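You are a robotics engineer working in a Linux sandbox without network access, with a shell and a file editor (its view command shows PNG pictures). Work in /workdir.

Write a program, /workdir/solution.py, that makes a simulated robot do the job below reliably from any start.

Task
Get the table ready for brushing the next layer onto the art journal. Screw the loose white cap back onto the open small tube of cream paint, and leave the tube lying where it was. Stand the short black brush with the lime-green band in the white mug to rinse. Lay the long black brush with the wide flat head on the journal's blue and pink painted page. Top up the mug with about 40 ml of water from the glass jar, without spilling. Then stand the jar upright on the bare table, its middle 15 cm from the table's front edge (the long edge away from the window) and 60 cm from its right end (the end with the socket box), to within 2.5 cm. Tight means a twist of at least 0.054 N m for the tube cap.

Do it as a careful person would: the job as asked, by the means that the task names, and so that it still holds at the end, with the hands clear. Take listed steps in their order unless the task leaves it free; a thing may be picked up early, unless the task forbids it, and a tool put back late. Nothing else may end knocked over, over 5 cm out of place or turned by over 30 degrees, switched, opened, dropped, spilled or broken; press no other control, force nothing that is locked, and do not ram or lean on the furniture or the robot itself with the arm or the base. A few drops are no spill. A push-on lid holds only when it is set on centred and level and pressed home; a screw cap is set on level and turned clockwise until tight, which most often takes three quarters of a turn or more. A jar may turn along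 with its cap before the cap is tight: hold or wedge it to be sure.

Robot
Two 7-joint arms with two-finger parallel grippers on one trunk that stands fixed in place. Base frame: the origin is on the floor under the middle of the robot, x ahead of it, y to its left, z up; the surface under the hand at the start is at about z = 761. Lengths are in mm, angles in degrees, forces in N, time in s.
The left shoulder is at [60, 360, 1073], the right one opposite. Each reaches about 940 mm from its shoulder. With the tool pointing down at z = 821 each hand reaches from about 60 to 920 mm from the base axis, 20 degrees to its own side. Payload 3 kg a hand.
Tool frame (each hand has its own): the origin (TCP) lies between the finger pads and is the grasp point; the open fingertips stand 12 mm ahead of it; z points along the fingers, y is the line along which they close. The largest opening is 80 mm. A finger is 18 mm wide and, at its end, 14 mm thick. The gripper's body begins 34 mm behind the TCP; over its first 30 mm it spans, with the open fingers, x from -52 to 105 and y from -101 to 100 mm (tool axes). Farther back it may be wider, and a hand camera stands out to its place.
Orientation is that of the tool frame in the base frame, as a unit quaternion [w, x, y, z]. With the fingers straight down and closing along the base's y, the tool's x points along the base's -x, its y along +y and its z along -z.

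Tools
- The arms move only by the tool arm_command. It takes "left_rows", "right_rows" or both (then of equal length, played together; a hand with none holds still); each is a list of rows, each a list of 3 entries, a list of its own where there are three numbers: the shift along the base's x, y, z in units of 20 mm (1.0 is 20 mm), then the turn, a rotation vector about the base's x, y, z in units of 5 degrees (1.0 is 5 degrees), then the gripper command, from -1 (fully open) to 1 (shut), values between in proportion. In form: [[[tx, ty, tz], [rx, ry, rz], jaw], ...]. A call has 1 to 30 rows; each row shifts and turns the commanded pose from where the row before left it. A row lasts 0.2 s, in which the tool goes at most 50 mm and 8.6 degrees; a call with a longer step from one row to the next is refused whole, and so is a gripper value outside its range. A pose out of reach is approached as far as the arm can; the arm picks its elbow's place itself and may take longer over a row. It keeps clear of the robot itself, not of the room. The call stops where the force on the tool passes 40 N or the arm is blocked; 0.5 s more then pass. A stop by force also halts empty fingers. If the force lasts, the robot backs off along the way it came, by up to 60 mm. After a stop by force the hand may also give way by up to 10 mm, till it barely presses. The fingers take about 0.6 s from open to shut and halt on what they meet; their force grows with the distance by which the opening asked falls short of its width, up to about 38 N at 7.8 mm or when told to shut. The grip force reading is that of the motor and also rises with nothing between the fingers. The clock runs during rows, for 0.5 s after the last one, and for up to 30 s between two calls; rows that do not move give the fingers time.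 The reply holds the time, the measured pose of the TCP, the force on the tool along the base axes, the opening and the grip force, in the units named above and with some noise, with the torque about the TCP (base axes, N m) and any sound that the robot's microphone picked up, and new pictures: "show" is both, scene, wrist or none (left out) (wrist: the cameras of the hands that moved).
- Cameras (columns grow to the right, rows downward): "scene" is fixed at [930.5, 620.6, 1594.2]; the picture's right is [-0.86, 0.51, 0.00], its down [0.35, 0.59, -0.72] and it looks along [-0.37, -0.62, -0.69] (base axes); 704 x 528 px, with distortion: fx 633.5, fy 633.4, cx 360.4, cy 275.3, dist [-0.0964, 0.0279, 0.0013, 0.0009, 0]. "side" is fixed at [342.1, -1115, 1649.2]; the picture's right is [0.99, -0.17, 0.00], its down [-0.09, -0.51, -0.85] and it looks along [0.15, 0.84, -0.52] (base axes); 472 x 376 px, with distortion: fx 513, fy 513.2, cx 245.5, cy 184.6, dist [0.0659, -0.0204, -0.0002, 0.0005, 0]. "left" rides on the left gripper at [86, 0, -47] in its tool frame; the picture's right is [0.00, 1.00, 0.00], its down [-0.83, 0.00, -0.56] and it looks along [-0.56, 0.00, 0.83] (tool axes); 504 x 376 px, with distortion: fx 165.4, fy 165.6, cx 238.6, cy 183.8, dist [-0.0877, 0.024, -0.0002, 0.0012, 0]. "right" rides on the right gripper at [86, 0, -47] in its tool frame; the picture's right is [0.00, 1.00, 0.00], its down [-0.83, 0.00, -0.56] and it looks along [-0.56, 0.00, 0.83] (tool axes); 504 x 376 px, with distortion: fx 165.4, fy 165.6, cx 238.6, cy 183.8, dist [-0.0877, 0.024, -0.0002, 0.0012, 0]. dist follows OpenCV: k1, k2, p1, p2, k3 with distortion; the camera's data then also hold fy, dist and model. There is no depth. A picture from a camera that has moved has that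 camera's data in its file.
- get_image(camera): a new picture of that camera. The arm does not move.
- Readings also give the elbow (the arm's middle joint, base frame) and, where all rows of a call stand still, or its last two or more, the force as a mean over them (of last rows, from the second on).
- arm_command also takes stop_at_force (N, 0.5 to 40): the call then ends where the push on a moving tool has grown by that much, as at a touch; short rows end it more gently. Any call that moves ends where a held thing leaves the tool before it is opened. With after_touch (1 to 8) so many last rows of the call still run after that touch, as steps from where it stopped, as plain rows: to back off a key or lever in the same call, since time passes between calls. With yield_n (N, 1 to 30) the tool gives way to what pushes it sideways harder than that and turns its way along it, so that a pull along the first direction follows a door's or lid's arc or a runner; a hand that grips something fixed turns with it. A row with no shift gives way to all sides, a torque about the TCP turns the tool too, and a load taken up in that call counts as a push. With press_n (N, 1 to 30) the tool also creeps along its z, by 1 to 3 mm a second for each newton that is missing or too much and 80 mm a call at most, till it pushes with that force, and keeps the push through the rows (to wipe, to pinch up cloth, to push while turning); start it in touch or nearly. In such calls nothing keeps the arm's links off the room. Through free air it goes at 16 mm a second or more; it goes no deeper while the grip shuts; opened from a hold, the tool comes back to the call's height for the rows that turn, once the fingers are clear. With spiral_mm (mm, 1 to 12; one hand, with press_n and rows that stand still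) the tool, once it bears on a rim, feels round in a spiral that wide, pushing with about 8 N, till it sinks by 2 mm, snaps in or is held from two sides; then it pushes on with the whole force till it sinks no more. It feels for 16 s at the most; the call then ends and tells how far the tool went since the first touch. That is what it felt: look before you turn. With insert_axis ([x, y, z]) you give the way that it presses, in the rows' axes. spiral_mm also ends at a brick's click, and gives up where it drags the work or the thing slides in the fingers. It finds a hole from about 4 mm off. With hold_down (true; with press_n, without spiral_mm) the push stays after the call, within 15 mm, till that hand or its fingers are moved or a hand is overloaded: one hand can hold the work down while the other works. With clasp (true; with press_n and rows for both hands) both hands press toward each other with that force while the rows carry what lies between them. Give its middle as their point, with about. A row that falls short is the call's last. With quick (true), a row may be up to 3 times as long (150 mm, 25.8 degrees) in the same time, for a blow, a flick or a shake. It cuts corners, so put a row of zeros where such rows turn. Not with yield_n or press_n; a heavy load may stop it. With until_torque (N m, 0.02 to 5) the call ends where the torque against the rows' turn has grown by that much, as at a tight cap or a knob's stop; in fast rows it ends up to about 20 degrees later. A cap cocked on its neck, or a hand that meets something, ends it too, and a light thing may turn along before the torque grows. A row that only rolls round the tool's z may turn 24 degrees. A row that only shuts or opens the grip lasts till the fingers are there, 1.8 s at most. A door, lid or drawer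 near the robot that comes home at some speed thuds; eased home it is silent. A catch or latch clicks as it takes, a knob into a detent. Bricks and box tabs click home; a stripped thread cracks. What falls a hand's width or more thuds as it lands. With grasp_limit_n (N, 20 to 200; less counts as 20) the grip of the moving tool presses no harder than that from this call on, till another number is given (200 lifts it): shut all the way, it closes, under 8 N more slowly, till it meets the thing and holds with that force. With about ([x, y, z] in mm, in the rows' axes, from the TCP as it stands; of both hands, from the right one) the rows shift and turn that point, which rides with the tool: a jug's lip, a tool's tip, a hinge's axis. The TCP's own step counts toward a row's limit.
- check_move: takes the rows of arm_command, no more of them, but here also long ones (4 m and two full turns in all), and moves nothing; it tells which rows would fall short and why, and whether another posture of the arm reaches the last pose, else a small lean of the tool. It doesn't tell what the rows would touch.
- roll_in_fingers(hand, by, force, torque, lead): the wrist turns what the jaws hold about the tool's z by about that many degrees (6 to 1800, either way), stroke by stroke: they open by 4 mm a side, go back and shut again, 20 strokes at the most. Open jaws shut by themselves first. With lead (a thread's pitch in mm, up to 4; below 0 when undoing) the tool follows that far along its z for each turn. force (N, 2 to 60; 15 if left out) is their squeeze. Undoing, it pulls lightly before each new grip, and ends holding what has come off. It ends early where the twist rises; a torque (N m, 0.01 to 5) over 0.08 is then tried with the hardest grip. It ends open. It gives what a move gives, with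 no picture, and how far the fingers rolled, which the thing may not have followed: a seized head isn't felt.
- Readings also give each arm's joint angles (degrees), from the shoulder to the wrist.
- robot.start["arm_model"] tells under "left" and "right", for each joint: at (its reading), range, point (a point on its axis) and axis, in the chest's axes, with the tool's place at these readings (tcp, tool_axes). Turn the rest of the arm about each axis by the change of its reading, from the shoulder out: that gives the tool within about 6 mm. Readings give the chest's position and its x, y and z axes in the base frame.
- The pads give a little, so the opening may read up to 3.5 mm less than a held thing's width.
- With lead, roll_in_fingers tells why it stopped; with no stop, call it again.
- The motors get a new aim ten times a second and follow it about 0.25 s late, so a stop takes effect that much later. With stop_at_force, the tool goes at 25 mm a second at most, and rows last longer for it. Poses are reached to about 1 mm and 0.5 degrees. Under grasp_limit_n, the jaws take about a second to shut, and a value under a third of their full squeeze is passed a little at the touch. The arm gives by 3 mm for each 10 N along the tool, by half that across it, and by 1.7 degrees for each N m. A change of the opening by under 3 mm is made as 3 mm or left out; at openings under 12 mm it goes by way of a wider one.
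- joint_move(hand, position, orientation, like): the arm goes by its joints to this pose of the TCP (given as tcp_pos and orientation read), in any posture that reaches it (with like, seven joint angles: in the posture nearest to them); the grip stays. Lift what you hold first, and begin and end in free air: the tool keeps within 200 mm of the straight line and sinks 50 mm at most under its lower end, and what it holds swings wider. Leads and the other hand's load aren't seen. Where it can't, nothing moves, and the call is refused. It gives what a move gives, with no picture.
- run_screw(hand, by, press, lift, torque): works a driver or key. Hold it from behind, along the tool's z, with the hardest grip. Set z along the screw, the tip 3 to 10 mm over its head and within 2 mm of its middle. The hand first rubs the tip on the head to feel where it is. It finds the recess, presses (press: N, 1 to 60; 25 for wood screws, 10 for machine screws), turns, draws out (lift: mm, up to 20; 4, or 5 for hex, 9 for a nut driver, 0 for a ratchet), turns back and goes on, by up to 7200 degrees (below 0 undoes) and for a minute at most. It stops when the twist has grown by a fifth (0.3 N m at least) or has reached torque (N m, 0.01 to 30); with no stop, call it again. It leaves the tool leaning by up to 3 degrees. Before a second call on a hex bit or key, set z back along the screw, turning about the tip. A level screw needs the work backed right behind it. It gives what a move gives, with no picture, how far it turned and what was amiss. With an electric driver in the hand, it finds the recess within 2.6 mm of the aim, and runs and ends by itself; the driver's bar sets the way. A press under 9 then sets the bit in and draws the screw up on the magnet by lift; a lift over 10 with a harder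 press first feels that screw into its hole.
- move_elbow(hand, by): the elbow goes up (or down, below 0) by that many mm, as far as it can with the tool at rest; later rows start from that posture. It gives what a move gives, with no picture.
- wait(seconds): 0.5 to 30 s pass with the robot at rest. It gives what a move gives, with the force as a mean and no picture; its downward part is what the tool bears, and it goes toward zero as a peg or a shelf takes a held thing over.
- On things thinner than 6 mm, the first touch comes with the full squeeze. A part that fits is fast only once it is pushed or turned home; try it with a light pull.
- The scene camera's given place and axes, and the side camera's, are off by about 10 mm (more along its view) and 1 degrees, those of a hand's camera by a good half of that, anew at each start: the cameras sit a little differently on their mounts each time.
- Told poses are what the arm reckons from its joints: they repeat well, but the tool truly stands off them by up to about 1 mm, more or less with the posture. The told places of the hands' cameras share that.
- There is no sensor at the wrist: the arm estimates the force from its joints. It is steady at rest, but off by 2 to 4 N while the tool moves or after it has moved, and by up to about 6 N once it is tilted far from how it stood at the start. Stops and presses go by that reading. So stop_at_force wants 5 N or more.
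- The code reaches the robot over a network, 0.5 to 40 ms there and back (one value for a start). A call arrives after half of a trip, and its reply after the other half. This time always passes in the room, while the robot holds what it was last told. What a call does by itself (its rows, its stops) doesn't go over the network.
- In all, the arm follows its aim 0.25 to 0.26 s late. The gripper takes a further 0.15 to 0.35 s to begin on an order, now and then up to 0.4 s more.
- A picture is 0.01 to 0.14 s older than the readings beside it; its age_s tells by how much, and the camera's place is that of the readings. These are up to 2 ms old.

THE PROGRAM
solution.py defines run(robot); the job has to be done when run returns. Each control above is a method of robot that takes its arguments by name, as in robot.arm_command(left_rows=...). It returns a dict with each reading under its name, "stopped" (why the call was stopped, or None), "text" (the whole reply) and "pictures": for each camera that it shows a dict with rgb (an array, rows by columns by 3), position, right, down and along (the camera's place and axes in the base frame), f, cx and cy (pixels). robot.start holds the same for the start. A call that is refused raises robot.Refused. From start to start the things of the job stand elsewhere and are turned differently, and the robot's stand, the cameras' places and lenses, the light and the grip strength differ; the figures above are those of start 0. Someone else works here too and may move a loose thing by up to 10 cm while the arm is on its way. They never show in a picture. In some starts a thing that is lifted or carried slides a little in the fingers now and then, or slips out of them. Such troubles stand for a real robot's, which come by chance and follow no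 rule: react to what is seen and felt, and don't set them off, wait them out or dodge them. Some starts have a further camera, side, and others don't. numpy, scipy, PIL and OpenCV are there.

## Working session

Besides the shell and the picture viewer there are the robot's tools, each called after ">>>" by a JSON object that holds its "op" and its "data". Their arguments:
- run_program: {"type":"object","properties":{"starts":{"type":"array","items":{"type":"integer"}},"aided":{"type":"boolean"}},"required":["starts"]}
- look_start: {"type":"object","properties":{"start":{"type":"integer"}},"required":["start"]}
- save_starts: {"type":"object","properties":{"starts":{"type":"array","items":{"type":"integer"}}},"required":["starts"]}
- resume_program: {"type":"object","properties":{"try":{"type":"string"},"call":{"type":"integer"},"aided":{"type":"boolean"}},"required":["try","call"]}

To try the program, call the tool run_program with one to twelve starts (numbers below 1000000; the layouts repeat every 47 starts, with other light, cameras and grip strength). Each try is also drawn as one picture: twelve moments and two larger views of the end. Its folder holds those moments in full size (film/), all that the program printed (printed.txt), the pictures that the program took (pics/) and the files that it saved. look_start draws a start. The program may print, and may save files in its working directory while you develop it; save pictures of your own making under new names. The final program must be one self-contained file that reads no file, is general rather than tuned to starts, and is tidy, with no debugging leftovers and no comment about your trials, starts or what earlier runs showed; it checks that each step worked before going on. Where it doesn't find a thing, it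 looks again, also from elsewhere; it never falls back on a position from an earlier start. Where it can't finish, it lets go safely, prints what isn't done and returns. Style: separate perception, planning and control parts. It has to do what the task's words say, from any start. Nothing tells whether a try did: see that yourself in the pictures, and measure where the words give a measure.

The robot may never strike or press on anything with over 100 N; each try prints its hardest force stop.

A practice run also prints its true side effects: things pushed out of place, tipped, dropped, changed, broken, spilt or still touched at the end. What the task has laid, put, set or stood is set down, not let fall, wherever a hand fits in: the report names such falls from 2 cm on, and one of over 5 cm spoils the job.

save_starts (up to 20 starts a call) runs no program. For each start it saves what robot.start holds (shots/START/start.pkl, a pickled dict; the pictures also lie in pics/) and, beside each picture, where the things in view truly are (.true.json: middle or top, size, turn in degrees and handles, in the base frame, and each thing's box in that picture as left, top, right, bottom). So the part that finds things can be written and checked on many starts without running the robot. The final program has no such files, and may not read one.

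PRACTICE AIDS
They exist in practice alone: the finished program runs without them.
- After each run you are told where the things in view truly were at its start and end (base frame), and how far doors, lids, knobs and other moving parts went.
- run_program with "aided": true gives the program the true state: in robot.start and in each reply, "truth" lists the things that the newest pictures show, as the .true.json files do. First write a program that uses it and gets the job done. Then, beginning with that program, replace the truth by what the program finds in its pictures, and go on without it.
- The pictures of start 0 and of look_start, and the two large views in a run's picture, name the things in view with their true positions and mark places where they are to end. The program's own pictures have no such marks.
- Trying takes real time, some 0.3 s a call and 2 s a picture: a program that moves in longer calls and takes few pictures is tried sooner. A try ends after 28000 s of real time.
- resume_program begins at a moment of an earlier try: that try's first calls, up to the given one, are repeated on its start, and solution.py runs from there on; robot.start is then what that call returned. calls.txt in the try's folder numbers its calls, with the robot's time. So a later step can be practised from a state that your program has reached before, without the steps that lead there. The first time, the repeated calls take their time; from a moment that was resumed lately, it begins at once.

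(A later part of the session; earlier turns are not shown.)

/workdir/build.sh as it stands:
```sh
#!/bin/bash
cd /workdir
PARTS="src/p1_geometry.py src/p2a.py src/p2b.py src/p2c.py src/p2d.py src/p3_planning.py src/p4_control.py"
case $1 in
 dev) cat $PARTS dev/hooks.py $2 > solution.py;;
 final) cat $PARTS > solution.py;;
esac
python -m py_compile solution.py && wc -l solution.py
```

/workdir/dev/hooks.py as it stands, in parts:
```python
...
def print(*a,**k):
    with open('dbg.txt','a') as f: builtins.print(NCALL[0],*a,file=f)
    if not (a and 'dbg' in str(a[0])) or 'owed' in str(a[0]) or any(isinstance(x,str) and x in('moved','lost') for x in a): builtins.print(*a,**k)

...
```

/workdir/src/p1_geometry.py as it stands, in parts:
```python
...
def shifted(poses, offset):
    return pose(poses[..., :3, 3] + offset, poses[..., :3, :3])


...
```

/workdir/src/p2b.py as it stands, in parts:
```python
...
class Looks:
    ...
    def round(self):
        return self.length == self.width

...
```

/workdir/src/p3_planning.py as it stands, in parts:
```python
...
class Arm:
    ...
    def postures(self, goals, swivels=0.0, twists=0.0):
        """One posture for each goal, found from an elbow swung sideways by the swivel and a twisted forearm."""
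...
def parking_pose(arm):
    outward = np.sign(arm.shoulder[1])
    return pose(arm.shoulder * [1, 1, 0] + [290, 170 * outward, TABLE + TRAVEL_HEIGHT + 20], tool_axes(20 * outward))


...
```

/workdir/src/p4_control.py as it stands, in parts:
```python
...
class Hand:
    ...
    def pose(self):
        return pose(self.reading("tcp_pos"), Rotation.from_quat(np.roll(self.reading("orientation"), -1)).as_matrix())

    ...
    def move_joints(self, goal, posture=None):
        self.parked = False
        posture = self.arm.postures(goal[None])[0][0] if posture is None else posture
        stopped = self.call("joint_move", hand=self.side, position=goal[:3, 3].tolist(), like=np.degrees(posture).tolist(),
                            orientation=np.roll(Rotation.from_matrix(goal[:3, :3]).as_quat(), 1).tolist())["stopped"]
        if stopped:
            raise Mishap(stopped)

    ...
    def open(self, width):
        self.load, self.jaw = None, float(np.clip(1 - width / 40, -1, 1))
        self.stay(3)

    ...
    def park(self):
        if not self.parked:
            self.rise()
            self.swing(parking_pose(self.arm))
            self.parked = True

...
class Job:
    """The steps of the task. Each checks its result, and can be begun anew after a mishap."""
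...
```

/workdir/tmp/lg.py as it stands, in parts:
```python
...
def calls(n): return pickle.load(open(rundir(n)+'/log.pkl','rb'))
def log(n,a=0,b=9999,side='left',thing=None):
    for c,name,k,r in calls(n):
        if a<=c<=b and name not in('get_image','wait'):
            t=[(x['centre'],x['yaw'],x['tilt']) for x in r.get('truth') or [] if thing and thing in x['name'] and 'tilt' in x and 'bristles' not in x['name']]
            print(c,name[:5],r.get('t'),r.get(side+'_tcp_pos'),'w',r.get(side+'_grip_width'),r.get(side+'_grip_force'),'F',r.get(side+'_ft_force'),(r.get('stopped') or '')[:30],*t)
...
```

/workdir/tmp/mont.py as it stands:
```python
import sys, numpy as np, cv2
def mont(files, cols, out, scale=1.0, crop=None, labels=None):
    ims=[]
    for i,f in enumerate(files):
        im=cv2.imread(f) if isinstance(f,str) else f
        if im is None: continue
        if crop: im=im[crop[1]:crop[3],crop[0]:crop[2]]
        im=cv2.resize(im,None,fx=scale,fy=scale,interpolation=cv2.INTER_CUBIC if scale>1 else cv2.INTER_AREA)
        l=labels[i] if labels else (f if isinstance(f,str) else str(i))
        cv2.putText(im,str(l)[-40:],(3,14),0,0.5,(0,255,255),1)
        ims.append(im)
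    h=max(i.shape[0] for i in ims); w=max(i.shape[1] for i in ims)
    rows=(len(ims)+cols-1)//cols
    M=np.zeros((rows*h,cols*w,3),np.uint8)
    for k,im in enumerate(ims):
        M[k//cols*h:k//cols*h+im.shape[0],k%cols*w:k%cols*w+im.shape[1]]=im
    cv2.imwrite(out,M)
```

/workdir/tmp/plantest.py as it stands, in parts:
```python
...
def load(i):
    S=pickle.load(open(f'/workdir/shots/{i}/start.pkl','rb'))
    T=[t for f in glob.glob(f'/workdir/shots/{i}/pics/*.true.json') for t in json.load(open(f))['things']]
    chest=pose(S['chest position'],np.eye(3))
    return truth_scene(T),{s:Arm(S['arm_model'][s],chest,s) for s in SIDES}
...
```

```bash
cd /workdir; cat tmp/lg.py; cat dev/hooks.py | head -70; python - <<'E'
import sys; sys.path.insert(0,'tmp')
from lg import *
import numpy as np
for r in ('40_105','32_11'):
  print(r)
  for c,n,k,rep in calls(r):
    if n=='joint_move' and 105<c<140:
        print(c,{a:(np.round(b,2).tolist() if not isinstance(b,str) else b) for a,b in k.items()}, rep.get(k['hand']+'_joint angles'))
E
grep -n -B6 -A3 refused runs/032_start11/dbg.txt runs/032_start11/printed.txt | cut -c1-200
```

```text
import pickle,sys,glob,numpy as np
sys.path.insert(0,'/workdir/tmp')
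from mont import mont
def rundir(n):
    n=str(n).split('_'); return glob.glob(f'/workdir/runs/{int(n[0]):03d}_'+(f'start{n[1]}' if len(n)>1 else '*'))[0]
def looks(n): return pickle.load(open(rundir(n)+'/looks.pkl','rb'))
def calls(n): return pickle.load(open(rundir(n)+'/log.pkl','rb'))
def log(n,a=0,b=9999,side='left',thing=None):
    for c,name,k,r in calls(n):
        if a<=c<=b and name not in('get_image','wait'):
            t=[(x['centre'],x['yaw'],x['tilt']) for x in r.get('truth') or [] if thing and thing in x['name'] and 'tilt' in x and 'bristles' not in x['name']]
            print(c,name[:5],r.get('t'),r.get(side+'_tcp_pos'),'w',r.get(side+'_grip_width'),r.get(side+'_grip_force'),'F',r.get(side+'_ft_force'),(r.get('stopped') or '')[:30],*t)
def track(n,thing):
    o=None
    for c,name,k,r in calls(n):
        for x in r.get('truth') or []:
            if x['name']==thing:
                s=(x['centre'],x['yaw'],x['tilt'])
                if s!=o: print(c,name[:5],r.get('t'),*s)
                o=s
def index(n):
    print(' '.join(f"{i}:{l['call']}{l['side'][0]}-{l['where'][-1][:9]}" for i,l in enumerate(looks(n))))
def sheet(n,sel,cols=3,scale=1,crop=None,out='/workdir/tmp/m1.png'):
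    L=looks(n); L=[L[i] for i in sel] if not callable(sel) else [l for l in L if sel(l)]
    mont([np.ascontiguousarray(l['pic']['rgb'][:,:,::-1]) for l in L],cols,out,scale,crop,[f"{l['call']} {l['side'][0]} {l['where'][-1]}" for l in L])
from scipy.spatial.transform import Rotation as Rot
def inhand(n,side,thing,a=0,b=9999):
    for c,name,k,r in calls(n):
        if a<=c<=b and name not in('get_image',):
            for x in r.get('truth') or []:
                if x['name']==thing:
                    R=Rot.from_quat(np.roll(r[side+'_orientation'],-1)).as_matrix(); p=np.array(r[side+'_tcp_pos'])
                    print(c,name[:5],r['t'],p,'in hand',(R.T@(np.array(x['centre'])-p)).round(1),'tilt',x['tilt'],'yaw',x['yaw'],'w',r[side+'_grip_width'],'F',r[side+'_ft_force'],'T',r[side+'_wrist_torque'])


# ---- development hooks
import pickle,sys,time,traceback
TRUTH={}; SHOTS=[]; JOB=[]; NCALL=[0]; LOG=[]
WATCH=('small cream paint tube','lime-banded brush','wide flat brush','rinsing mug','water jar','art journal','cap')
class Spy:
    def __init__(s,robot):
        s.r=robot; s.start=robot.start; s.Refused=robot.Refused; s.note(robot.start)
    def note(s,r):
        for t in r.get('truth') or []:
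            n=t['name']
            if n=='tube cap': n='cap' if 33<max(t['size'])<40 and min(t['size'])>17 and sorted(t['size'])[1]>33 else 'othercap'
            o=TRUTH.get(n)
            if o and n in WATCH and JOB and np.linalg.norm(np.subtract(o['centre'],t['centre']))>12:
                d=[np.round(h.pose[:3,3]-o['centre']) for h in JOB[0].hands.values()]
                if all(np.linalg.norm(x)>30 or h.jaw<1 for x,h in zip(d,JOB[0].hands.values())) and all(h.jaw<1 for h in JOB[0].hands.values()): print('  MOVED',n,o['centre'],o['yaw'],'->',t['centre'],t['yaw'],'call',NCALL[0],'hands',*d)
            TRUTH[n]=t
    def __getattr__(s,n):
        f=getattr(s.r,n)
        def g(**k):
            NCALL[0]+=1; r=f(**k); s.note(r)
            LOG.append((NCALL[0],n,k,{a:b for a,b in r.items() if a not in('pictures',)}))
            for l in r['text'].split('\n'):
                if any(w in l for w in('sound','hear','thud','click','crack')): print('  SOUND',NCALL[0],l[:150])
            if r.get('stopped') and 'stop_at_force' not in k: print('  STOP',NCALL[0],n,r['stopped'])
            if n=='get_image':
                fr=sys._getframe(); names=[]
                while fr: names.append(fr.f_code.co_name); fr=fr.f_back
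                names=[x for x in names if x not in('g','_w','picture','look','<listcomp>','<lambda>')]
                h=JOB[0].hands.get(k['camera'])
                SHOTS.append(dict(call=NCALL[0],side=k['camera'],pic=r['pictures'][k['camera']],truth=r.get('truth'),where=names[:names.index('run')][::-1] if 'run' in names else names,
                    poses={a:b.pose for a,b in JOB[0].hands.items()},pose=h.pose if h else None,width=h.width if h else None,t=JOB[0].hands['left'].readings['t'],things=dict((a,(b.x,b.y,b.yaw)) for a,b in JOB[0].scene.things.items())))
            return r
        return g
_init=Job.__init__
def _i(self,robot): _init(self,robot); JOB.append(self)
Job.__init__=_i
_run=run
def run(robot):
    t0=time.process_time()
    try: _run(Spy(robot))
    except Exception: traceback.print_exc(limit=-3,file=sys.stdout)
    finally:
        pickle.dump(SHOTS,open('looks.pkl','wb')); pickle.dump(LOG,open('log.pkl','wb')); print('cpu',round(time.process_time()-t0))
import builtins
def print(*a,**k):
    with open('dbg.txt','a') as f: builtins.print(NCALL[0],*a,file=f)
    if not (a and 'dbg' in str(a[0])) or 'owed' in str(a[0]) or any(isinstance(x,str) and x in('moved','lost') for x in a): builtins.print(*a,**k)

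def _wrap(owner,name,tell):
    f=owner[name] if isinstance(owner,dict) else getattr(owner,name)
    def g(*a,**k):
        r=f(*a,**k)
        t=tell(r,*a,**k)
        if t is not None: print('  dbg',sys._getframe(1).f_code.co_name,name,*t)
        return r
    if isinstance(owner,dict): owner[name]=g
    else: setattr(owner,name,g)
_r=lambda x:None if x is None else np.round(np.array(x,float),1)
_G=globals()
_wrap(_G,'best_fit',lambda r,v,n,*a:(n,_r([r[0].x,r[0].y,r[0].yaw]),round(r[1],2)))
_wrap(_G,'find_neck',lambda r,v,g:(None if r is None else _r(r-g),))
_wrap(_G,'water_level',lambda r,*a:(_r(r),))
_wrap(_G,'find_held_jar',lambda r,v,h:(_r((r-h)[:3,3]),))
_wrap(_G,'brush_grip',lambda r,s,n,sh:(n,sh[0],_r(r[2][0])) if len(sh)==1 else None)
_wrap(Hand,'feel',lambda r,h,*a,**k:(h.side,_r(r)))
_wrap(Hand,'shut',lambda r,h,*a,**k:(h.side,h.width,h.reading('grip_force')))
_wrap(Hand,'call',lambda r,h,c,**k:(r['fingers rolled'],) if c=='roll_in_fingers' else None)
_wrap(Sight,'relocate',lambda r,s,n,*a:(n,r,s.scene.things[n]) if r in('moved','lost') else None)
40_105
107 {'hand': 'left', 'position': [349.9, 530.0, 1111.0], 'like': [-4.51, -43.54, -21.65, 149.16, -15.42, 72.9, 4.08], 'orientation': [0.0, -0.17, 0.98, 0.0]} [-5.5, -43.4, -21.0, 149.3, -14.8, 72.6, 3.6]
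108 {'hand': 'right', 'position': [738.33, -187.56, 1091.0], 'like': [15.43, 22.21, -1.02, 87.21, -1.09, 63.02, -190.36], 'orientation': [0.01, 0.97, 0.22, 0.07]} [15.1, 22.1, -0.5, 87.3, -1.5, 62.9, -190.1]
126 {'hand': 'right', 'position': [349.9, -530.0, 1111.0], 'like': [-30.37, -40.29, -0.01, 149.65, -0.01, 70.66, -10.38], 'orientation': [0.0, 0.17, 0.98, 0.0]} [-31.1, -40.3, 0.6, 149.6, 0.6, 70.9, -11.0]
129 {'hand': 'right', 'position': [349.9, -530.0, 1111.0], 'like': [-30.37, -40.29, -0.01, 149.65, -0.01, 70.66, -10.38], 'orientation': [0.0, 0.17, 0.98, 0.0]} [-31.1, -40.2, 0.6, 149.5, 0.6, 70.9, -11.1]
131 {'hand': 'right', 'position': [408.2, -248.0, 1091.0], 'like': [137.0, 47.16, -130.83, 140.87, 33.0, 84.0, -13.37], 'orientation': [-0.06, -0.0, 1.0, -0.0]} [135.0, 48.8, -129.7, 140.7, 34.5, 85.3, -14.9]
32_11
109 {'hand': 'left', 'position': [350.1, 530.0, 1111.0], 'like': [-4.52, -43.54, -21.66, 149.18, -15.43, 72.87, 4.07], 'orientation': [0.0, -0.17, 0.98, 0.0]} [-5.5, -43.3, -20.8, 149.2, -14.8, 72.8, 3.6]
110 {'hand': 'right', 'position': [738.28, -186.58, 1091.0], 'like': [15.5, 22.24, -1.02, 87.19, -1.08, 63.01, -190.39], 'orientation': [0.01, 0.97, 0.22, 0.07]} [12.9, 22.1, 2.1, 87.4, -2.4, 62.8, -189.8]
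126 {'hand': 'right', 'position': [350.1, -530.0, 1111.0], 'like': [-30.38, -40.29, -0.0, 149.67, -0.0, 70.63, -10.39], 'orientation': [0.0, 0.17, 0.98, 0.0]} [-30.3, -40.3, 0.0, 149.6, 0.0, 70.8, -10.5]
129 {'hand': 'right', 'position': [350.1, -530.0, 1111.0], 'like': [-30.38, -40.29, -0.0, 149.67, -0.0, 70.63, -10.39], 'orientation': [0.0, 0.17, 0.98, 0.0]} [-30.3, -40.2, 0.0, 149.6, 0.0, 70.8, -10.5]
130 {'hand': 'right', 'position': [408.5, -248.0, 1091.0], 'like': [137.02, 47.15, -130.82, 140.9, 33.01, 83.97, -13.37], 'orientation': [-0.06, 0.0, 1.0, 0.0]} [135.0, 48.9, -129.6, 140.7, 34.6, 85.1, -15.0]
runs/032_start11/dbg.txt-7-44   dbg found short brush [ 861.2 -155.7 -175.1] 0.67
runs/032_start11/dbg.txt-8-92   dbg cap [-0.2 -1.9 -6.4] 7.9
runs/032_start11/dbg.txt-9-94   STOP 94 roll_in_fingers the twist at the wrist rose to the torque asked for
runs/032_start11/dbg.txt-10-94   dbg roll 463.0 2.5 the twist at the wrist rose to the torque asked for
runs/032_start11/dbg.txt-11-121   dbg gap -0.3 [-0.  0. -0.]
runs/032_start11/dbg.txt-12-122   dbg short brush right [ 90.   -12.     0.     4.55  20.  ] w 8.8 rise 0.1
runs/032_start11/dbg.txt:13:127 trouble: joint_move was refused: it found no way there; nothing moved
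runs/032_start11/dbg.txt-14-184   dbg found page [667.5  22.    1.4] 0.62
runs/032_start11/dbg.txt-15-184   dbg found mug [914.7  -5.6   0. ] 0.68
runs/032_start11/dbg.txt-16-184   dbg found jar [ 818.8 -266.8    0. ] 0.54
--
runs/032_start11/printed.txt-1-  STOP 94 roll_in_fingers the twist at the wrist rose to the torque asked for
runs/032_start11/printed.txt:2:trouble: joint_move was refused: it found no way there; nothing moved
runs/032_start11/printed.txt-3-  STOP 199 arm_command stopped in row 1 (left hand): the force on the tool passed its limit at 40 N (the readings are from after the stop); the commanded pose is now the
runs/032_start11/printed.txt-4-  STOP 234 arm_command stopped in row 5 (right hand): the held thing left the tool; the commanded pose is now the measured one
runs/032_start11/printed.txt-5-trouble: the long brush slipped out of the fingers
```

```bash
cd /workdir; sed -n 1,82p src/p3_planning.py; sed -n 150,262p src/p3_planning.py; python - <<'E'
import pickle
s=pickle.load(open('/workdir/shots/0/start.pkl','rb'))
for side in ('left','right'):
    m=s['arm_model'][side]
    print(side,[ (j['range']) for j in m['joints']] if 'joints' in m else m)
E
```

```text
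# ======================================================================================
# Planning
# ======================================================================================

TRAVEL_HEIGHT = 330.0
FINGER_TIP, FINGER_HALF_WIDTH, FINGER_THICKNESS = 12.0, 9.0, 14.0
CAP_GRIP_HEIGHT, TUBE_GRIP_HEIGHT, TUBE_GRIP_AHEAD = 13.5, 14.5, 18.0
NECK_IN_HAND = np.array([TUBE_GRIP_AHEAD - TUBE_LENGTH / 2, 0.0, 1.2])
CAPPING_YAW = 100.0
CAPPING_AXES = tool_axes(CAPPING_YAW)
LEANING_TILT, LEANING = 20.0, {"back": 40.0, "least": 70.0}
POURING_TILTS = {"brim": 38.0, "flowing": 62.0, "peak": 84.0}
ELBOW_SWING = np.array([-0.7, 0, 1, 0, -0.8, 0, 0])
PEERING_HEIGHT = 55.0
WEIR_RATE, WEIR_HOLDS_BACK = 0.00206, 6.0
JAR_GRIP_HEIGHT, JAR_NECK_GRIP_HEIGHT, JAR_LIFTS = 84.0, 124.5, (34.0, 115.0)


def box_points(low, high, spacing):
    axes = [np.linspace(a, b, int(np.ceil((b - a) / spacing)) + 1) for a, b in zip(low, high)]
    points = np.stack(combinations(*axes), -1)
    return points[((points == low) | (points == high)).any(1)]


HAND_BODY = np.vstack([box_points([-24, -102, -100], [24, 102, -34], 24),
                       box_points([-52, -22, -85], [-26, 22, -34], 26),
                       box_points([62, -24, -95], [106, 24, -34], 24)]
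                      + [ring(52, z, 12) for z in (-110, -140, -170)])
ARM_BALL = np.vstack([ring(62, 0, 12), ring(44, -44, 8), [[0, 0, -62]]])
JAR_SHELL = np.vstack([ring(JAR_RADIUS, z, 16) for z in (0, 24, 48, 72, 96)]
                      + [ring(JAR_NECK, z, 16) for z in (112, JAR_HEIGHT)])


def finger_points(opening):
    inner = opening / 2
    one = np.vstack([box_points([-FINGER_HALF_WIDTH, inner, -8], [FINGER_HALF_WIDTH, inner + FINGER_THICKNESS, FINGER_TIP], 10),
                     box_points([-10, inner, -34], [10, inner + 26, -20], 20)])
    return np.vstack([one, one * [1, -1, 1]])


POURING_HAND = np.vstack([HAND_BODY, finger_points(2 * JAR_RADIUS)])


class Arm:
    """Kinematics of one arm, for many postures at once."""

    def __init__(self, model, chest, side):
        self.side = side
        self.rest = np.radians(model["at"])
        self.low, self.high = np.radians(model["range"]).T
        self.points = carried(chest, np.array(model["point"]))
        self.axes = unit(model["axis"]) @ chest[:3, :3].T
        self.tool = chest @ pose(model["tcp"], Rotation.from_matrix(np.transpose(model["tool_axes"])).as_matrix())
        self.cross = np.array([np.cross(np.eye(3), axis) for axis in self.axes])
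        self.shoulder = self.points[0]

    def forward(self, q):
        """The tool's pose and each joint's point and axis."""
        axes, origin = np.tile(np.eye(3), (len(q), 1, 1)), np.zeros((len(q), 3))
        joints, spins = [], []
        for angle, point, axis, cross in zip((q - self.rest).T[..., None, None], self.points, self.axes, self.cross):
            joints.append(axes @ point + origin)
            spins.append(axes @ axis)
            axes = axes @ (np.eye(3) + np.sin(angle) * cross + (1 - np.cos(angle)) * (cross @ cross))
            origin = joints[-1] - axes @ point
        return pose(origin, axes) @ self.tool, np.stack(joints, 1), np.stack(spins, 1)

    def approach(self, q, goal, rounds):
        """Least joint motion towards the goal, as the robot makes it; joint limits are not applied."""
        lever = 200.0
        for remaining in range(rounds, -1, -1):
            tool, joints, spins = self.forward(q)
            shift, spin = difference(tool, goal)
            error = np.hstack([shift, lever * np.radians(spin)])
            if not remaining:
                return q, np.linalg.norm(error, axis=1), joints
            rates = np.concatenate([np.cross(spins, tool[:, None, :3, 3] - joints), lever * spins], 2)
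            damping = np.eye(6) * (25 + 0.02 * (error ** 2).sum(1))[:, None, None]
            step = (rates @ np.linalg.solve(np.swapaxes(rates, 1, 2) @ rates + damping, error[..., None]))[..., 0]
            q = q + step * np.minimum(1, 0.4 / np.abs(step).max(1).clip(1e-9))[:, None]

    def postures(self, goals, swivels=0.0, twists=0.0):

    def lift(self, where, height):
        self.height = np.maximum(self.height, np.where(where, height, 0)).astype(np.float32)

    def grow(self, height, sideways, upwards):
        size = 2 * int(sideways / self.GRID.step) + 1
        grown = cv2.dilate(height, cv2.getStructuringElement(cv2.MORPH_ELLIPSE, (size, size)))
        return np.where(grown > 0, grown + upwards + TABLE, -np.inf)

    def risk(self, points, costs, floor):
        """For each set of points, the cost of the narrowest margin that it enters."""
        cells, z = self.GRID.cells(points), points[..., 2]
        risk = np.where((z < TABLE + floor).any(-1), np.inf, 0.0)
        for grown, cost in zip(self.grown, costs):
            risk = np.maximum(risk, np.where((z < grown[cells]).any(-1), cost, 0.0))
        return risk

    def hand_risk(self, poses, opening):
        return (self.risk(carried(poses, HAND_BODY), (np.inf, 8, 3, 0.8), 9)
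                + self.risk(carried(poses, finger_points(opening)), (np.inf, 1.5, 0.5, 0), 0))

    def load_risk(self, poses, load):
        return self.risk(carried(poses, load), (np.inf, 1, 0.3, 0), -3)

    def arm_risk(self, joints):
        elbow, wrist, flange = joints[:, 3], joints[:, 4], joints[:, 6]
        balls = np.stack([flange, wrist] + [wrist + (elbow - wrist) * share for share in (0.2, 0.4, 0.7, 1.0)], 1)
        return self.risk((balls[:, :, None] + ARM_BALL).reshape(len(joints), -1, 3), (np.inf, np.inf, np.inf, 2), 10)

    def is_free(self, points):
        return np.isinf(self.grown[-1][self.GRID.cells(points)]).all(-1)


@dataclass
class Options:
    """Many routes of one shape for one arm: named tool poses in order, and what each route costs."""
    arm: Arm
    poses: dict
    cost: np.ndarray
    opening: float
    tightest: str
    load: np.ndarray = None
    loaded: tuple = ()
    notes: dict = field(default_factory=dict)
    twists: tuple = (0.0,)
    drifts: tuple = ()

    def subset(self, chosen):
        return replace(self, poses=entries(self.poses, chosen), cost=self.cost[chosen], notes=entries(self.notes, chosen),
                       load=None if self.load is None else self.load[chosen])

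    def risk(self, relief, poses, names):
        risk = relief.hand_risk(poses, self.opening)
        return risk + relief.load_risk(poses, self.load) if set(names) <= set(self.loaded) else risk

    def screened(self, relief):
        """The routes whose named poses are near enough and clear, cheapest first."""
        options = self.subset(np.all([self.arm.reaches(p) for p in self.poses.values()], 0) & np.isfinite(self.cost))
        risk = np.zeros(len(options.cost))
        for name in sorted(self.poses, key=lambda name: name != self.tightest):
            risk = np.maximum(risk, options.risk(relief, options.poses[name], [name]))
            options, risk = options.subset(np.isfinite(risk)), risk[np.isfinite(risk)]
        return options.subset(np.argsort(options.cost + risk, kind="stable"))

    def traced(self, relief, q, names):
        """Follows the named poses from the postures q; gives the postures at each and the worst cost on the way."""
        postures, worst = {names[0]: q}, np.zeros(len(q))
        for a, b in zip(names, names[1:]):
            shift, spin = difference(self.poses[a], self.poses[b])
            steps = int(max(np.linalg.norm(shift, axis=1).max() / 30, np.linalg.norm(spin, axis=1).max() / 10)) + 1
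            for share in np.arange(1, steps + 1) / steps:
                goals = between(self.poses[a], self.poses[b], share)
                q, error, joints = self.arm.approach(q, goals, 4)
                cost = self.arm.strain(q, joints) + relief.arm_risk(joints) + self.risk(relief, goals, [a, b])
                worst = np.maximum(worst, np.where(error > 2, np.inf, cost))
            postures[b] = q
        return postures, worst

    def cost_if_drifting(self, relief, q):
        """The worst cost, up to a bound, should the elbow stand swung aside by the drifts from the postures q."""
        names, worst = list(self.poses), np.zeros(len(q))
        for drift in self.drifts:
            swung = self.arm.approach(q + np.radians(drift * ELBOW_SWING), self.poses[names[0]], 4)[0]
            worst = np.maximum(worst, self.traced(relief, swung, names)[1])
        return worst.clip(None, 5)


@dataclass
class Route:
    """One chosen route, with the arm's posture at each named pose."""
    side: str
    poses: dict
    postures: dict
    cost: float
    opening: float
    notes: dict


def entries(table, index):
    return {name: column[index] for name, column in table.items()}


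def feasible_routes(options, relief, posture=None, batches=4, size=60):
    """Traces the most promising options. With a posture the routes begin in it, else in the best of several."""
    options, routes = options.screened(relief), []
    names = list(options.poses)
    pivot = 0 if posture is not None else names.index(options.tightest)
    if posture is None and len(options.cost):
        options = options.subset(np.arange(min(len(options.cost), 1500)))
        options = options.subset(options.arm.postures(options.poses[options.tightest], np.zeros(len(options.cost)))[1] < 12)
    for first in range(0, min(len(options.cost), batches * size), size):
        if routes and min(route.cost for route in routes) < options.cost[first] + 1:
            break
left {'at': [4.07, -3.54, 5.96, 106.39, 0.38, 77.13, 9.92], 'range': [[-164.0, 164.0], [-99.0, 99.0], [-164.0, 164.0], [6.0, 174.0], [-164.0, 164.0], [-33.0, 179.0], [-209.0, 119.0]], 'point': [[60.0, 360.0, 0.0], [60.0, 360.0, 0.0], [40.5, 361.4, 315.4], [121.6, 347.0, 320.5], [508.4, 278.8, 315.4], [508.4, 278.8, 315.4], [595.1, 263.6, 208.4]], 'axis': [[0.0, 0.0, -1.0], [0.071, 0.9975, 0.0], [0.0616, -0.0044, -0.9981], [0.1739, 0.9847, 0.0064], [-0.9603, 0.1682, 0.2227], [0.1725, 0.985, -0.0001], [0.0, 0.0001, 1.0]], 'slides': [False, False, False, False, False, False, False], 'tcp': [595.1, 263.6, 108.4], 'tool_axes': [[-1.0, 0.0002, 0.0], [0.0002, 1.0, -0.0001], [0.0, -0.0001, -1.0]]}
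right {'at': [9.01, 10.54, 4.87, 96.88, -0.97, 72.58, 14.12], 'range': [[-164.0, 164.0], [-99.0, 99.0], [-164.0, 164.0], [6.0, 174.0], [-164.0, 164.0], [-33.0, 179.0], [-209.0, 119.0]], 'point': [[60.0, -360.0, 0.0], [60.0, -360.0, 0.0], [117.1, -350.9, 310.7], [195.8, -331.4, 295.6], [575.5, -237.6, 259.6], [575.5, -237.6, 259.6], [660.9, -216.2, 152.7]], 'axis': [[0.0, 0.0, 1.0], [-0.1566, 0.9877, 0.0], [0.1807, 0.0286, 0.9831], [-0.2384, 0.971, 0.0155], [0.9257, 0.2321, -0.2988], [-0.2434, 0.9699, -0.0006], [0.0007, -0.0005, -1.0]], 'slides': [False, False, False, False, False, False, False], 'tcp': [661.0, -216.3, 52.7], 'tool_axes': [[-1.0, 0.0006, -0.0007], [0.0006, 1.0, -0.0005], [0.0007, -0.0005, -1.0]]}
```

```bash
cd /workdir; sed -n 262,300p src/p3_planning.py; python - <<'E'
import sys; sys.path.insert(0,'tmp')
from lg import *
import numpy as np, glob, os
n=0;out=[]
for d in sorted(glob.glob('runs/03[2-9]_*')+glob.glob('runs/040_*')):
    if not os.path.exists(d+'/log.pkl'): continue
    L=pickle.load(open(d+'/log.pkl','rb'))
    for c,nm,k,rep in L:
        if nm=='joint_move':
            n+=1
            q=np.array(k['like'])
            if abs(q[0])>100 or abs(q[2])>100: out.append((d,c,k['hand'],q.round().tolist()))
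print(n,len(out))
for o in out[:60]: print(o)
E
```

```text
            break
        index = np.arange(first, min(first + size, len(options.cost)))
        if posture is None:
            index, swivels, twists = combinations(index, [-70.0, -35.0, 0.0, 35.0, 70.0], options.twists)
            q, error = options.arm.postures(options.poses[options.tightest][index], swivels, twists)
            usable = (error < 0.5) & np.isfinite(options.arm.strain(q, options.arm.forward(q)[1]))
            index, q = index[usable], q[usable]
        else:
            q = np.tile(posture, (len(index), 1))
        if not len(index):
            continue
        batch = options.subset(index)
        earlier, cost_before = batch.traced(relief, q, names[pivot::-1])
        later, cost_after = batch.traced(relief, q, names[pivot:])
        cost = np.maximum(cost_before, cost_after)
        usable = np.isfinite(cost)
        if usable.any():
            cost[usable] = np.maximum(cost[usable], batch.subset(usable).cost_if_drifting(relief, earlier[names[0]][usable]))
        cost += batch.cost
        routes += [Route(options.arm.side, entries(batch.poses, i), entries(earlier | later, i), cost[i], options.opening,
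                         entries(batch.notes, i))
                   for i in np.flatnonzero(usable)]
    return sorted(routes, key=lambda route: route.cost)


def eased_steps(path, shift, spin):
    """Poses along straight lines through the path, at most this far apart, with a gentle start and end."""
    poses = []
    for a, b in zip(path, path[1:]):
        length = max(np.linalg.norm(part) / most for part, most in zip(difference(a, b), (shift, spin)))
        pace = np.ones(int(length) + 1 + 2 * (length > 2))
        pace[[0, -1]] = 0.5
        poses += [between(a, b, share) for share in np.cumsum(pace) / pace.sum()]
    return poses


def parking_pose(arm):
    outward = np.sign(arm.shoulder[1])
    return pose(arm.shoulder * [1, 1, 0] + [290, 170 * outward, TABLE + TRAVEL_HEIGHT + 20], tool_axes(20 * outward))
2515 164
('runs/032_start11', 48, 'right', [-69.0, 39.0, 120.0, 132.0, -34.0, 73.0, 54.0])
('runs/032_start11', 130, 'right', [137.0, 47.0, -131.0, 141.0, 33.0, 84.0, -13.0])
('runs/032_start18', 46, 'right', [-64.0, 35.0, 112.0, 125.0, -34.0, 72.0, 49.0])
('runs/032_start18', 62, 'left', [151.0, 16.0, -121.0, 125.0, 13.0, 60.0, 23.0])
('runs/032_start19', 46, 'right', [-43.0, 32.0, 103.0, 119.0, -33.0, 72.0, 59.0])
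('runs/032_start19', 62, 'left', [155.0, 35.0, -135.0, 141.0, 26.0, 64.0, 4.0])
('runs/032_start20', 46, 'right', [-42.0, 32.0, 103.0, 119.0, -33.0, 72.0, 59.0])
('runs/032_start20', 62, 'left', [155.0, 35.0, -135.0, 141.0, 26.0, 64.0, 4.0])
('runs/032_start21', 46, 'right', [-43.0, 32.0, 103.0, 119.0, -33.0, 72.0, 59.0])
('runs/032_start21', 62, 'left', [155.0, 35.0, -135.0, 140.0, 26.0, 64.0, 4.0])
('runs/032_start21', 131, 'right', [150.0, 48.0, -133.0, 144.0, 34.0, 76.0, -18.0])
('runs/032_start21', 147, 'left', [140.0, 47.0, -122.0, 136.0, 44.0, 75.0, -65.0])
('runs/032_start21', 216, 'right', [150.0, 48.0, -133.0, 144.0, 34.0, 76.0, -18.0])
('runs/032_start21', 232, 'left', [150.0, 46.0, -123.0, 137.0, 43.0, 74.0, -68.0])
('runs/032_start22', 62, 'left', [147.0, 27.0, -129.0, 133.0, 22.0, 61.0, 5.0])
('runs/032_start23', 46, 'right', [-43.0, 32.0, 103.0, 119.0, -33.0, 72.0, 59.0])
('runs/032_start23', 62, 'left', [155.0, 35.0, -135.0, 140.0, 26.0, 64.0, 4.0])
('runs/032_start24', 46, 'right', [-51.0, 32.0, 104.0, 120.0, -33.0, 72.0, 51.0])
('runs/032_start24', 132, 'right', [-92.0, 43.0, 126.0, 137.0, -35.0, 74.0, 38.0])
('runs/032_start25', 46, 'right', [-43.0, 32.0, 103.0, 119.0, -33.0, 72.0, 59.0])
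('runs/032_start25', 62, 'left', [155.0, 35.0, -135.0, 140.0, 26.0, 64.0, 4.0])
('runs/032_start26', 46, 'right', [-63.0, 35.0, 111.0, 125.0, -34.0, 72.0, 48.0])
('runs/032_start26', 62, 'left', [148.0, 16.0, -119.0, 125.0, 14.0, 60.0, 22.0])
('runs/032_start27', 46, 'right', [-43.0, 32.0, 103.0, 119.0, -33.0, 72.0, 59.0])
('runs/032_start27', 62, 'left', [155.0, 35.0, -135.0, 140.0, 26.0, 64.0, 4.0])
('runs/032_start7', 62, 'left', [147.0, 27.0, -129.0, 133.0, 22.0, 61.0, 5.0])
('runs/033_start28', 46, 'right', [-64.0, 35.0, 112.0, 125.0, -34.0, 72.0, 49.0])
('runs/033_start28', 62, 'left', [150.0, 16.0, -120.0, 125.0, 13.0, 60.0, 23.0])
('runs/033_start29', 46, 'right', [-56.0, 35.0, 112.0, 126.0, -34.0, 72.0, 57.0])
('runs/033_start30', 62, 'left', [129.0, 44.0, -138.0, 146.0, 31.0, 68.0, -29.0])
('runs/033_start31', 46, 'right', [-50.0, 32.0, 103.0, 119.0, -33.0, 72.0, 51.0])
('runs/033_start31', 135, 'right', [-84.0, 38.0, 127.0, 136.0, -37.0, 76.0, -59.0])
('runs/033_start31', 191, 'right', [-84.0, 38.0, 127.0, 136.0, -37.0, 76.0, -58.0])
('runs/033_start31', 218, 'right', [-84.0, 38.0, 127.0, 136.0, -37.0, 76.0, -59.0])
('runs/033_start31', 274, 'right', [-84.0, 38.0, 127.0, 136.0, -37.0, 76.0, -59.0])
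('runs/033_start31', 301, 'right', [-84.0, 38.0, 127.0, 136.0, -37.0, 76.0, -59.0])
('runs/033_start31', 357, 'right', [-84.0, 38.0, 127.0, 135.0, -37.0, 76.0, -59.0])
('runs/033_start31', 384, 'right', [-84.0, 38.0, 127.0, 136.0, -37.0, 76.0, -59.0])
('runs/033_start31', 440, 'right', [-84.0, 38.0, 127.0, 136.0, -37.0, 76.0, -59.0])
('runs/033_start31', 467, 'right', [-84.0, 38.0, 127.0, 136.0, -37.0, 76.0, -59.0])
('runs/033_start31', 523, 'right', [-84.0, 37.0, 127.0, 135.0, -37.0, 76.0, -58.0])
('runs/033_start31', 550, 'right', [-84.0, 38.0, 127.0, 136.0, -37.0, 76.0, -59.0])
('runs/033_start31', 606, 'right', [-85.0, 38.0, 127.0, 136.0, -37.0, 76.0, -59.0])
('runs/033_start31', 633, 'right', [-84.0, 38.0, 127.0, 136.0, -37.0, 76.0, -59.0])
('runs/033_start31', 689, 'right', [-84.0, 38.0, 127.0, 136.0, -37.0, 76.0, -58.0])
('runs/033_start31', 716, 'right', [-84.0, 38.0, 127.0, 136.0, -37.0, 76.0, -59.0])
('runs/033_start31', 772, 'right', [-84.0, 38.0, 127.0, 136.0, -37.0, 76.0, -59.0])
('runs/033_start31', 799, 'right', [-84.0, 38.0, 127.0, 136.0, -37.0, 76.0, -59.0])
('runs/033_start31', 855, 'right', [-84.0, 38.0, 127.0, 135.0, -37.0, 76.0, -58.0])
('runs/033_start31', 882, 'right', [-84.0, 38.0, 127.0, 136.0, -37.0, 76.0, -59.0])
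('runs/033_start31', 938, 'right', [-84.0, 38.0, 127.0, 136.0, -37.0, 76.0, -59.0])
('runs/033_start31', 965, 'right', [-84.0, 38.0, 127.0, 136.0, -37.0, 76.0, -59.0])
('runs/033_start31', 1014, 'right', [139.0, 43.0, -127.0, 138.0, 35.0, 74.0, 53.0])
('runs/033_start32', 46, 'right', [-42.0, 32.0, 103.0, 119.0, -33.0, 72.0, 59.0])
('runs/033_start32', 62, 'left', [155.0, 35.0, -135.0, 140.0, 26.0, 64.0, 4.0])
('runs/033_start32', 130, 'right', [150.0, 48.0, -133.0, 144.0, 34.0, 76.0, -18.0])
('runs/033_start32', 146, 'left', [157.0, 37.0, -136.0, 142.0, 26.0, 64.0, 4.0])
('runs/033_start32', 214, 'right', [150.0, 48.0, -133.0, 144.0, 34.0, 76.0, -18.0])
('runs/033_start32', 230, 'left', [160.0, 41.0, -138.0, 145.0, 27.0, 66.0, 7.0])
('runs/033_start33', 46, 'right', [-50.0, 32.0, 103.0, 119.0, -33.0, 72.0, 51.0])
```

```bash
cd /workdir; cp -r src tmp/src_bak41; cat > dev/x_swing.py <<'E'

def _run(robot):
    job=Job(robot); h=job.hands['right']; job.hands['left'].park()
    goal=pose([408.2,-248,1091],Rotation.from_quat(np.roll([-0.06,0,1,0],-1)).as_matrix()); q=np.radians([137.0, 47.16, -130.83, 140.87, 33.0, 84.0, -13.37])
    for name,via in (('park',[parking_pose(h.arm)]),('goal',[goal]),('ahead',[shifted(goal,np.array([150.,0,0]))])):
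        res=[]
        for i in range(6):
            try:
                for s in via: h.move_joints(s)
            except Refusal: res.append('x'); continue
            try: h.move_joints(goal,q); res.append(1)
            except Refusal: res.append(0)
        print(name,res,np.degrees(h.arm.postures(via[0][None])[0][0]).round())
E
./build.sh dev dev/x_swing.py
```

```text
2344 solution.py
```

>>> {"op": "run_program", "data": {"starts": [105], "aided": true}}

```text
start 105: the program ran to its end; ended at 181 s after 37 calls; force stops 0; side effects: none; picture: runs/041_start105/film.png
truly, at the start (base frame, mm): small cream paint tube middle [430.0, 80.0, 772.0], turned -90.0 degrees; lime-banded brush middle [866.0, -156.0, 766.0], turned -175.0 degrees; rinsing mug middle [915.0, -24.0, 810.0], turned -179.0 degrees; wide flat brush middle [624.0, -295.0, 767.0], turned 23.0 degrees; art journal middle [667.0, 22.0, 766.0], turned -89.0 degrees; water jar middle [818.0, -267.0, 825.0], turned 16.0 degrees; table front top [345.0, 0.0, 760.0], turned -90.0 degrees; clip lever middle [670.0, 101.0, 777.0], turned to -1.5 degrees (shut -31.0, open 30.0); large pink paint tube middle [682.0, 187.0, 774.0], turned -82.0 degrees; tube cap middle [743.0, 158.0, 779.0], turned 100.0 degrees; peach paint dab middle [615.0, -168.0, 765.0], slid to -0.0 (shut 0.0, open 1.0); cream paint dab middle [589.0, -162.0, 765.0], slid to -0.0 (shut 0.0, open 1.0); nozzle cap middle [774.0, 201.0, 783.0], turned -82.0 degrees; pink paint dab middle [636.0, -171.0, 765.0], slid to -0.0 (shut 0.0, open 1.0); large peach paint tube middle [686.0, 240.0, 774.0], turned -90.0 degrees; bulldog clip middle [669.0, 110.0, 769.0], turned -89.0 degrees
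truly, at the end (base frame, mm): small cream paint tube middle [430.0, 80.0, 772.0], turned -90.0 degrees; lime-banded brush middle [866.0, -156.0, 766.0], turned -175.0 degrees; rinsing mug middle [915.0, -24.0, 810.0], turned -179.0 degrees; wide flat brush middle [624.0, -295.0, 767.0], turned 23.0 degrees; art journal middle [667.0, 22.0, 766.0], turned -89.0 degrees; water jar middle [818.0, -267.0, 825.0], turned 16.0 degrees; table front top [345.0, 0.0, 760.0], turned -90.0 degrees; tube cap middle [400.0, -60.0, 769.0], turned -90.0 degrees; cream paint dab middle [589.0, -162.0, 765.0], slid to -0.0 (shut 0.0, open 1.0); peach paint dab middle [615.0, -168.0, 765.0], slid to -0.0 (shut 0.0, open 1.0); pink paint dab middle [636.0, -171.0, 765.0], slid to -0.0 (shut 0.0, open 1.0); white canvas board middle [562.0, 530.0, 761.0], turned -87.0 degrees; red paint dab middle [663.0, -171.0, 765.0], slid to -0.0 (shut 0.0, open 1.0); paint palette middle [659.0, -156.0, 762.0], turned -92.0 degrees; large white paint tube middle [578.0, 666.0, 773.0], turned -91.0 degrees
truly, parts that move: clip lever turns from -31 (shut) to 30 (open) degrees: -1.5 at the start, -1.5 to -1.5 on the way, -1.5 at the end; peach paint dab slides from 0 (shut) to 1 (open) mm: -0 at the start, -0 to -0 on the way, -0 at the end; cream paint dab slides from 0 (shut) to 1 (open) mm: -0 at the start, -0 to -0 on the way, -0 at the end; pink paint dab slides from 0 (shut) to 1 (open) mm: -0 at the start, -0 to -0 on the way, -0 at the end; red paint dab slides from 0 (shut) to 1 (open) mm: -0 at the start, -0 to -0 on the way, -0 at the end; wide flat brush bristles turns from -45 (shut) to 45 (open) degrees: 0.1 at the start, 0.1 to 0.1 on the way, 0.1 at the end; heat tool switch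 slides from 0 (shut) to 12 (open) mm: 0 at the start, 0 to 0 on the way, 0 at the end; lime-banded brush bristles turns from -45 (shut) to 45 (open) degrees: 0.1 at the start, 0.1 to 0.1 on the way, 0.1 at the end
park [1, 1, 1, 1, 1, 1] [-30. -40.  -0. 150.  -0.  71. -10.]
goal [1, 1, 1, 1, 1, 1] [ 17. -29.   0. 143.   2.  72.  16.]
ahead [1, 1, 1, 1, 1, 1] [ 12.  -3.   0. 118.   2.  72.  12.]
cpu 0
```

>>> {"op": "resume_program", "data": {"try": "040_start105", "call": 124, "aided": true}}

```text
start 105: the program ran to its end; ended at 279 s after 22 calls; force stops 0; side effects: lime brush is still touched; picture: runs/042_start105/film.png
truly, at the start (base frame, mm): small cream paint tube middle [430.0, 80.0, 772.0], turned -90.0 degrees; lime-banded brush middle [866.0, -156.0, 766.0], turned -175.0 degrees; rinsing mug middle [915.0, -24.0, 810.0], turned -179.0 degrees; wide flat brush middle [624.0, -295.0, 767.0], turned 23.0 degrees; art journal middle [667.0, 22.0, 766.0], turned -89.0 degrees; water jar middle [818.0, -267.0, 825.0], turned 16.0 degrees; table front top [345.0, 0.0, 760.0], turned -90.0 degrees; clip lever middle [670.0, 101.0, 777.0], turned to -1.5 degrees (shut -31.0, open 30.0); large pink paint tube middle [682.0, 187.0, 774.0], turned -82.0 degrees; tube cap middle [743.0, 158.0, 779.0], turned 100.0 degrees; peach paint dab middle [615.0, -168.0, 765.0], slid to -0.0 (shut 0.0, open 1.0); cream paint dab middle [589.0, -162.0, 765.0], slid to -0.0 (shut 0.0, open 1.0); nozzle cap middle [774.0, 201.0, 783.0], turned -82.0 degrees; pink paint dab middle [636.0, -171.0, 765.0], slid to -0.0 (shut 0.0, open 1.0); large peach paint tube middle [686.0, 240.0, 774.0], turned -90.0 degrees; bulldog clip middle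 [669.0, 110.0, 769.0], turned -89.0 degrees
truly, at the end (base frame, mm): small cream paint tube middle [430.0, 77.0, 772.0], turned -90.0 degrees; lime-banded brush middle [407.0, -247.0, 1081.0], turned -1.0 degrees; rinsing mug middle [915.0, -24.0, 810.0], turned -179.0 degrees; wide flat brush middle [624.0, -295.0, 767.0], turned 23.0 degrees; art journal middle [667.0, 22.0, 766.0], turned -89.0 degrees; water jar middle [818.0, -267.0, 825.0], turned 16.0 degrees; table front top [345.0, 0.0, 760.0], turned -90.0 degrees; lime-banded brush bristles middle [494.0, -248.0, 1087.0], turned to 0.1 degrees (shut -45.0, open 45.0); cream paint dab middle [589.0, -162.0, 765.0], slid to -0.0 (shut 0.0, open 1.0); peach paint dab middle [615.0, -168.0, 765.0], slid to -0.0 (shut 0.0, open 1.0); pink paint dab middle [636.0, -171.0, 765.0], slid to -0.0 (shut 0.0, open 1.0); white canvas board middle [562.0, 530.0, 761.0], turned -87.0 degrees; red paint dab middle [663.0, -171.0, 765.0], slid to -0.0 (shut 0.0, open 1.0); paint palette middle [659.0, -156.0, 762.0], turned -92.0 degrees; large white paint tube middle [578.0, 666.0, 773.0], turned -91.0 degrees
truly, parts that move: clip lever turns from -31 (shut) to 30 (open) degrees: -1.5 at the start, -31 to -1.5 on the way, -31 at the end; peach paint dab slides from 0 (shut) to 1 (open) mm: -0 at the start, -0 to -0 on the way, -0 at the end; cream paint dab slides from 0 (shut) to 1 (open) mm: -0 at the start, -0 to -0 on the way, -0 at the end; pink paint dab slides from 0 (shut) to 1 (open) mm: -0 at the start, -0 to -0 on the way, -0 at the end; painted page turns from 0 (shut) to 180 (open) degrees: -0 at the start, -0 to -0 on the way, -0 at the end; wooden bristle brush bristles turns from -45 (shut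) to 45 (open) degrees: 0 at the start, 0 to 0 on the way, 0 at the end; red paint dab slides from 0 (shut) to 1 (open) mm: -0 at the start, -0 to -0 on the way, -0 at the end; wide flat brush bristles turns from -45 (shut) to 45 (open) degrees: 0.1 at the start, 0.1 to 0.1 on the way, 0.1 at the end
  MOVED lime-banded brush [740.0, -189.0, 1081.0] -156.0 -> [351.0, -530.0, 1101.0] -21.0 call 2 hands [-390.  719.   30.] [-1.  0. 10.]
  MOVED lime-banded brush [351.0, -530.0, 1101.0] -21.0 -> [407.0, -247.0, 1081.0] -1.0 call 7 hands [-1.00e+00  1.06e+03  1.00e+01] [-1. -0. 10.]
park [0, 0, 1, 'x', 'x', 'x'] [-30. -40.  -0. 150.   0.  71. -10.]
goal ['x', 'x', 'x', 'x', 'x', 'x'] [ 17. -29.   0. 143.   2.  72.  16.]
ahead ['x', 'x', 'x', 'x', 'x', 'x'] [ 12.  -3.   0. 118.   2.  72.  12.]
cpu 0
```

```bash
cd /workdir; sed -n 300,330p src/p3_planning.py; sed -n 425,496p src/p3_planning.py
```

```text
    return pose(arm.shoulder * [1, 1, 0] + [290, 170 * outward, TABLE + TRAVEL_HEIGHT + 20], tool_axes(20 * outward))


def overhead(arm, poses, height):
    """Easy poses at the given height, from which the hand can come down to these poses."""
    offset = poses[..., :3, 3] - arm.shoulder
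    distance = np.linalg.norm(offset[..., :2], axis=-1, keepdims=True)
    position = arm.shoulder + offset * distance.clip(330, 700) / distance
    position[..., 2] = height
    fingers = poses[..., :3, 2]
    lean = np.degrees(np.arccos((-fingers[..., 2]).clip(-1, 1)))
    return pose(position, turn(unit(np.cross(UP, fingers)), 0.4 * lean) @ poses[..., :3, :3])


def descent(arm, final, approach):
    """The poses by which a hand comes from travel height to a final pose."""
    above = shifted(approach, UP * 90)
    return {"entry": overhead(arm, above, TABLE + TRAVEL_HEIGHT), "above": above, "near": approach, "final": final}


def cheapest(route_lists):
    return min(itertools.chain(*route_lists), key=lambda route: route.cost, default=None)


def with_sequel(routes, kind_of, sequel):
    """The route that is cheapest together with the one that the sequel, a planner, finds to follow it."""
    best, tried = None, set()
    for route in sorted(routes, key=lambda route: route.cost):
        if kind_of(route) in tried:
            continue
        if len(tried) > (12 if best else 40) or best and route.cost + 1 > best.cost:


def brush_grip(scene, name, shape):
    """Pinches of a lying brush, one for each row of shape: distance from the tip, pitch, roll, cant and skew.

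    Also gives where the brush's tip and end then are in the tool frame, and the way to a close journal edge.
    """
    brush, length, radius = scene.things[name], BRUSH_LENGTH[name], BRUSH_RADIUS[name]
    reach, pitch, roll, cant, skew = shape.T
    page = scene.things["page"]
    floor = TABLE + PAGE_HEIGHT * on_page(page, brush.point(0.0))
    opening = brush_opening(np.abs(skew).max())
    axes = turn(brush.along, cant) @ tool_axes(brush.yaw, pitch, roll)
    lowest = (finger_points(opening) @ np.swapaxes(axes, 1, 2))[..., 2].min(1)
    upward = turn(brush.along, cant) @ UP
    position = brush.point(floor + radius, length / 2 - reach) + upward * ((0.8 - radius - lowest) / upward[:, 2])[:, None]
    held = carried(np.linalg.inv(pose(position, axes)), brush.point(floor + radius, [length / 2, -length / 2]))
    outward = heading(brush.yaw + 90) * np.sign((page.point(0.0) - position) @ heading(brush.yaw + 90))[:, None]
    along, gaps = combinations([-FINGER_HALF_WIDTH, FINGER_HALF_WIDTH], np.arange(0, 30, 0.25))
    blocked = on_page(page, position[:, None] + along[:, None] * brush.along + gaps[:, None] * outward[:, None], 1.0)
    slack = np.where(blocked & (floor == TABLE), gaps, np.inf).min(1) - FINGER_THICKNESS - radius
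    squeeze = (opening / 2 - radius - 0.45 * slack).clip(0, opening / 2 - radius + 0.5)
    return pose(position - outward * squeeze[:, None], turn(UP, skew) @ axes), held, outward * (squeeze > 2)[:, None]


def brush_opening(skew):
    return 22.0 + 0.4 * abs(skew)


def shove_by_turning(relief, grips, held, skew):
    """How far a brush may push something aside as a skewed pinch turns it."""
    rod = carried(grips, rod_points(held))
    travel = np.linalg.norm(rod - grips[:, None, :3, 3], axis=-1) * abs(np.radians(skew))
    return (travel * (relief.grown[1][relief.GRID.cells(rod)] > TABLE + 2 * PAGE_HEIGHT)).max(1)


def brush_grip_options(arm, scene, relief, name, from_tip, cost_of, skew):
    shape = np.stack(combinations(from_tip, [0.0, -12, 12, -22, 22, -30, 30, -37, 37, -44, 44], [0.0, 180],
                                  np.array([0.0, -1.3, 1.3]) * BRUSH_RADIUS[name], [skew]), -1)
    grips, held, _ = brush_grip(scene, name, shape)
    riding_up = (np.abs(shape[:, 1]) > 15) * ((np.abs(shape[:, 1]) + abs(skew) - 60).clip(0) / 15) ** 2
    cost = cost_of(shape[:, 0]) + (shape[:, 1] / 25) ** 2 + np.abs(shape[:, 3]) / 4 + (skew / 20) ** 2 + riding_up
    cost += shove_by_turning(relief, grips, held, skew) / 8
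    return Options(arm, descent(arm, grips, shifted(grips, UP * 40)), cost, brush_opening(skew), "final",
                   notes={"held": held, "shape": shape, "skew": shape[:, 4]})


def rod_points(ends):
    return ends[..., :1, :] + np.linspace(0, 1, 24)[:, None] * (ends[..., 1:, :] - ends[..., :1, :])


def brush_hull(name, held):
    """Points round a held brush, in the tool frame."""
    return (rod_points(held)[:, None] + points_at(0, [-2.6, 2.6], [-1.6, 1.6]) * BRUSH_RADIUS[name]).reshape(-1, 3)


def plan_laying(arm, scene, name, held, middles, yaws, cost):
    """Lays a held brush level with its middle at one of the given points."""
    along = unit(held[0] - held[1])
    across = unit(np.array([0.0, 1, 0]) - along * along[1])
    normal = np.cross(along, across)
    sign = -np.sign(normal[2])
    axes = turn(UP, yaws) @ np.stack([along, across * sign, normal * sign])
    finals = pose(middles + UP * BRUSH_RADIUS[name] - axes @ held.mean(0), axes)
    lowest = carried(finals, finger_points(10))[..., 2].min(1)
    finals = shifted(finals, UP * (middles[:, 2] + 0.8 - lowest).clip(0)[:, None])
    options = Options(arm, descent(arm, finals, shifted(finals, UP * 40)), cost, 24, "final",
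                      np.tile(rod_points(held), (len(cost), 1, 1)), ("entry", "above", "near", "final"),
                      {"middle": middles, "yaw": yaws})
    return cheapest([feasible_routes(options, Relief(scene, [name]))])
```

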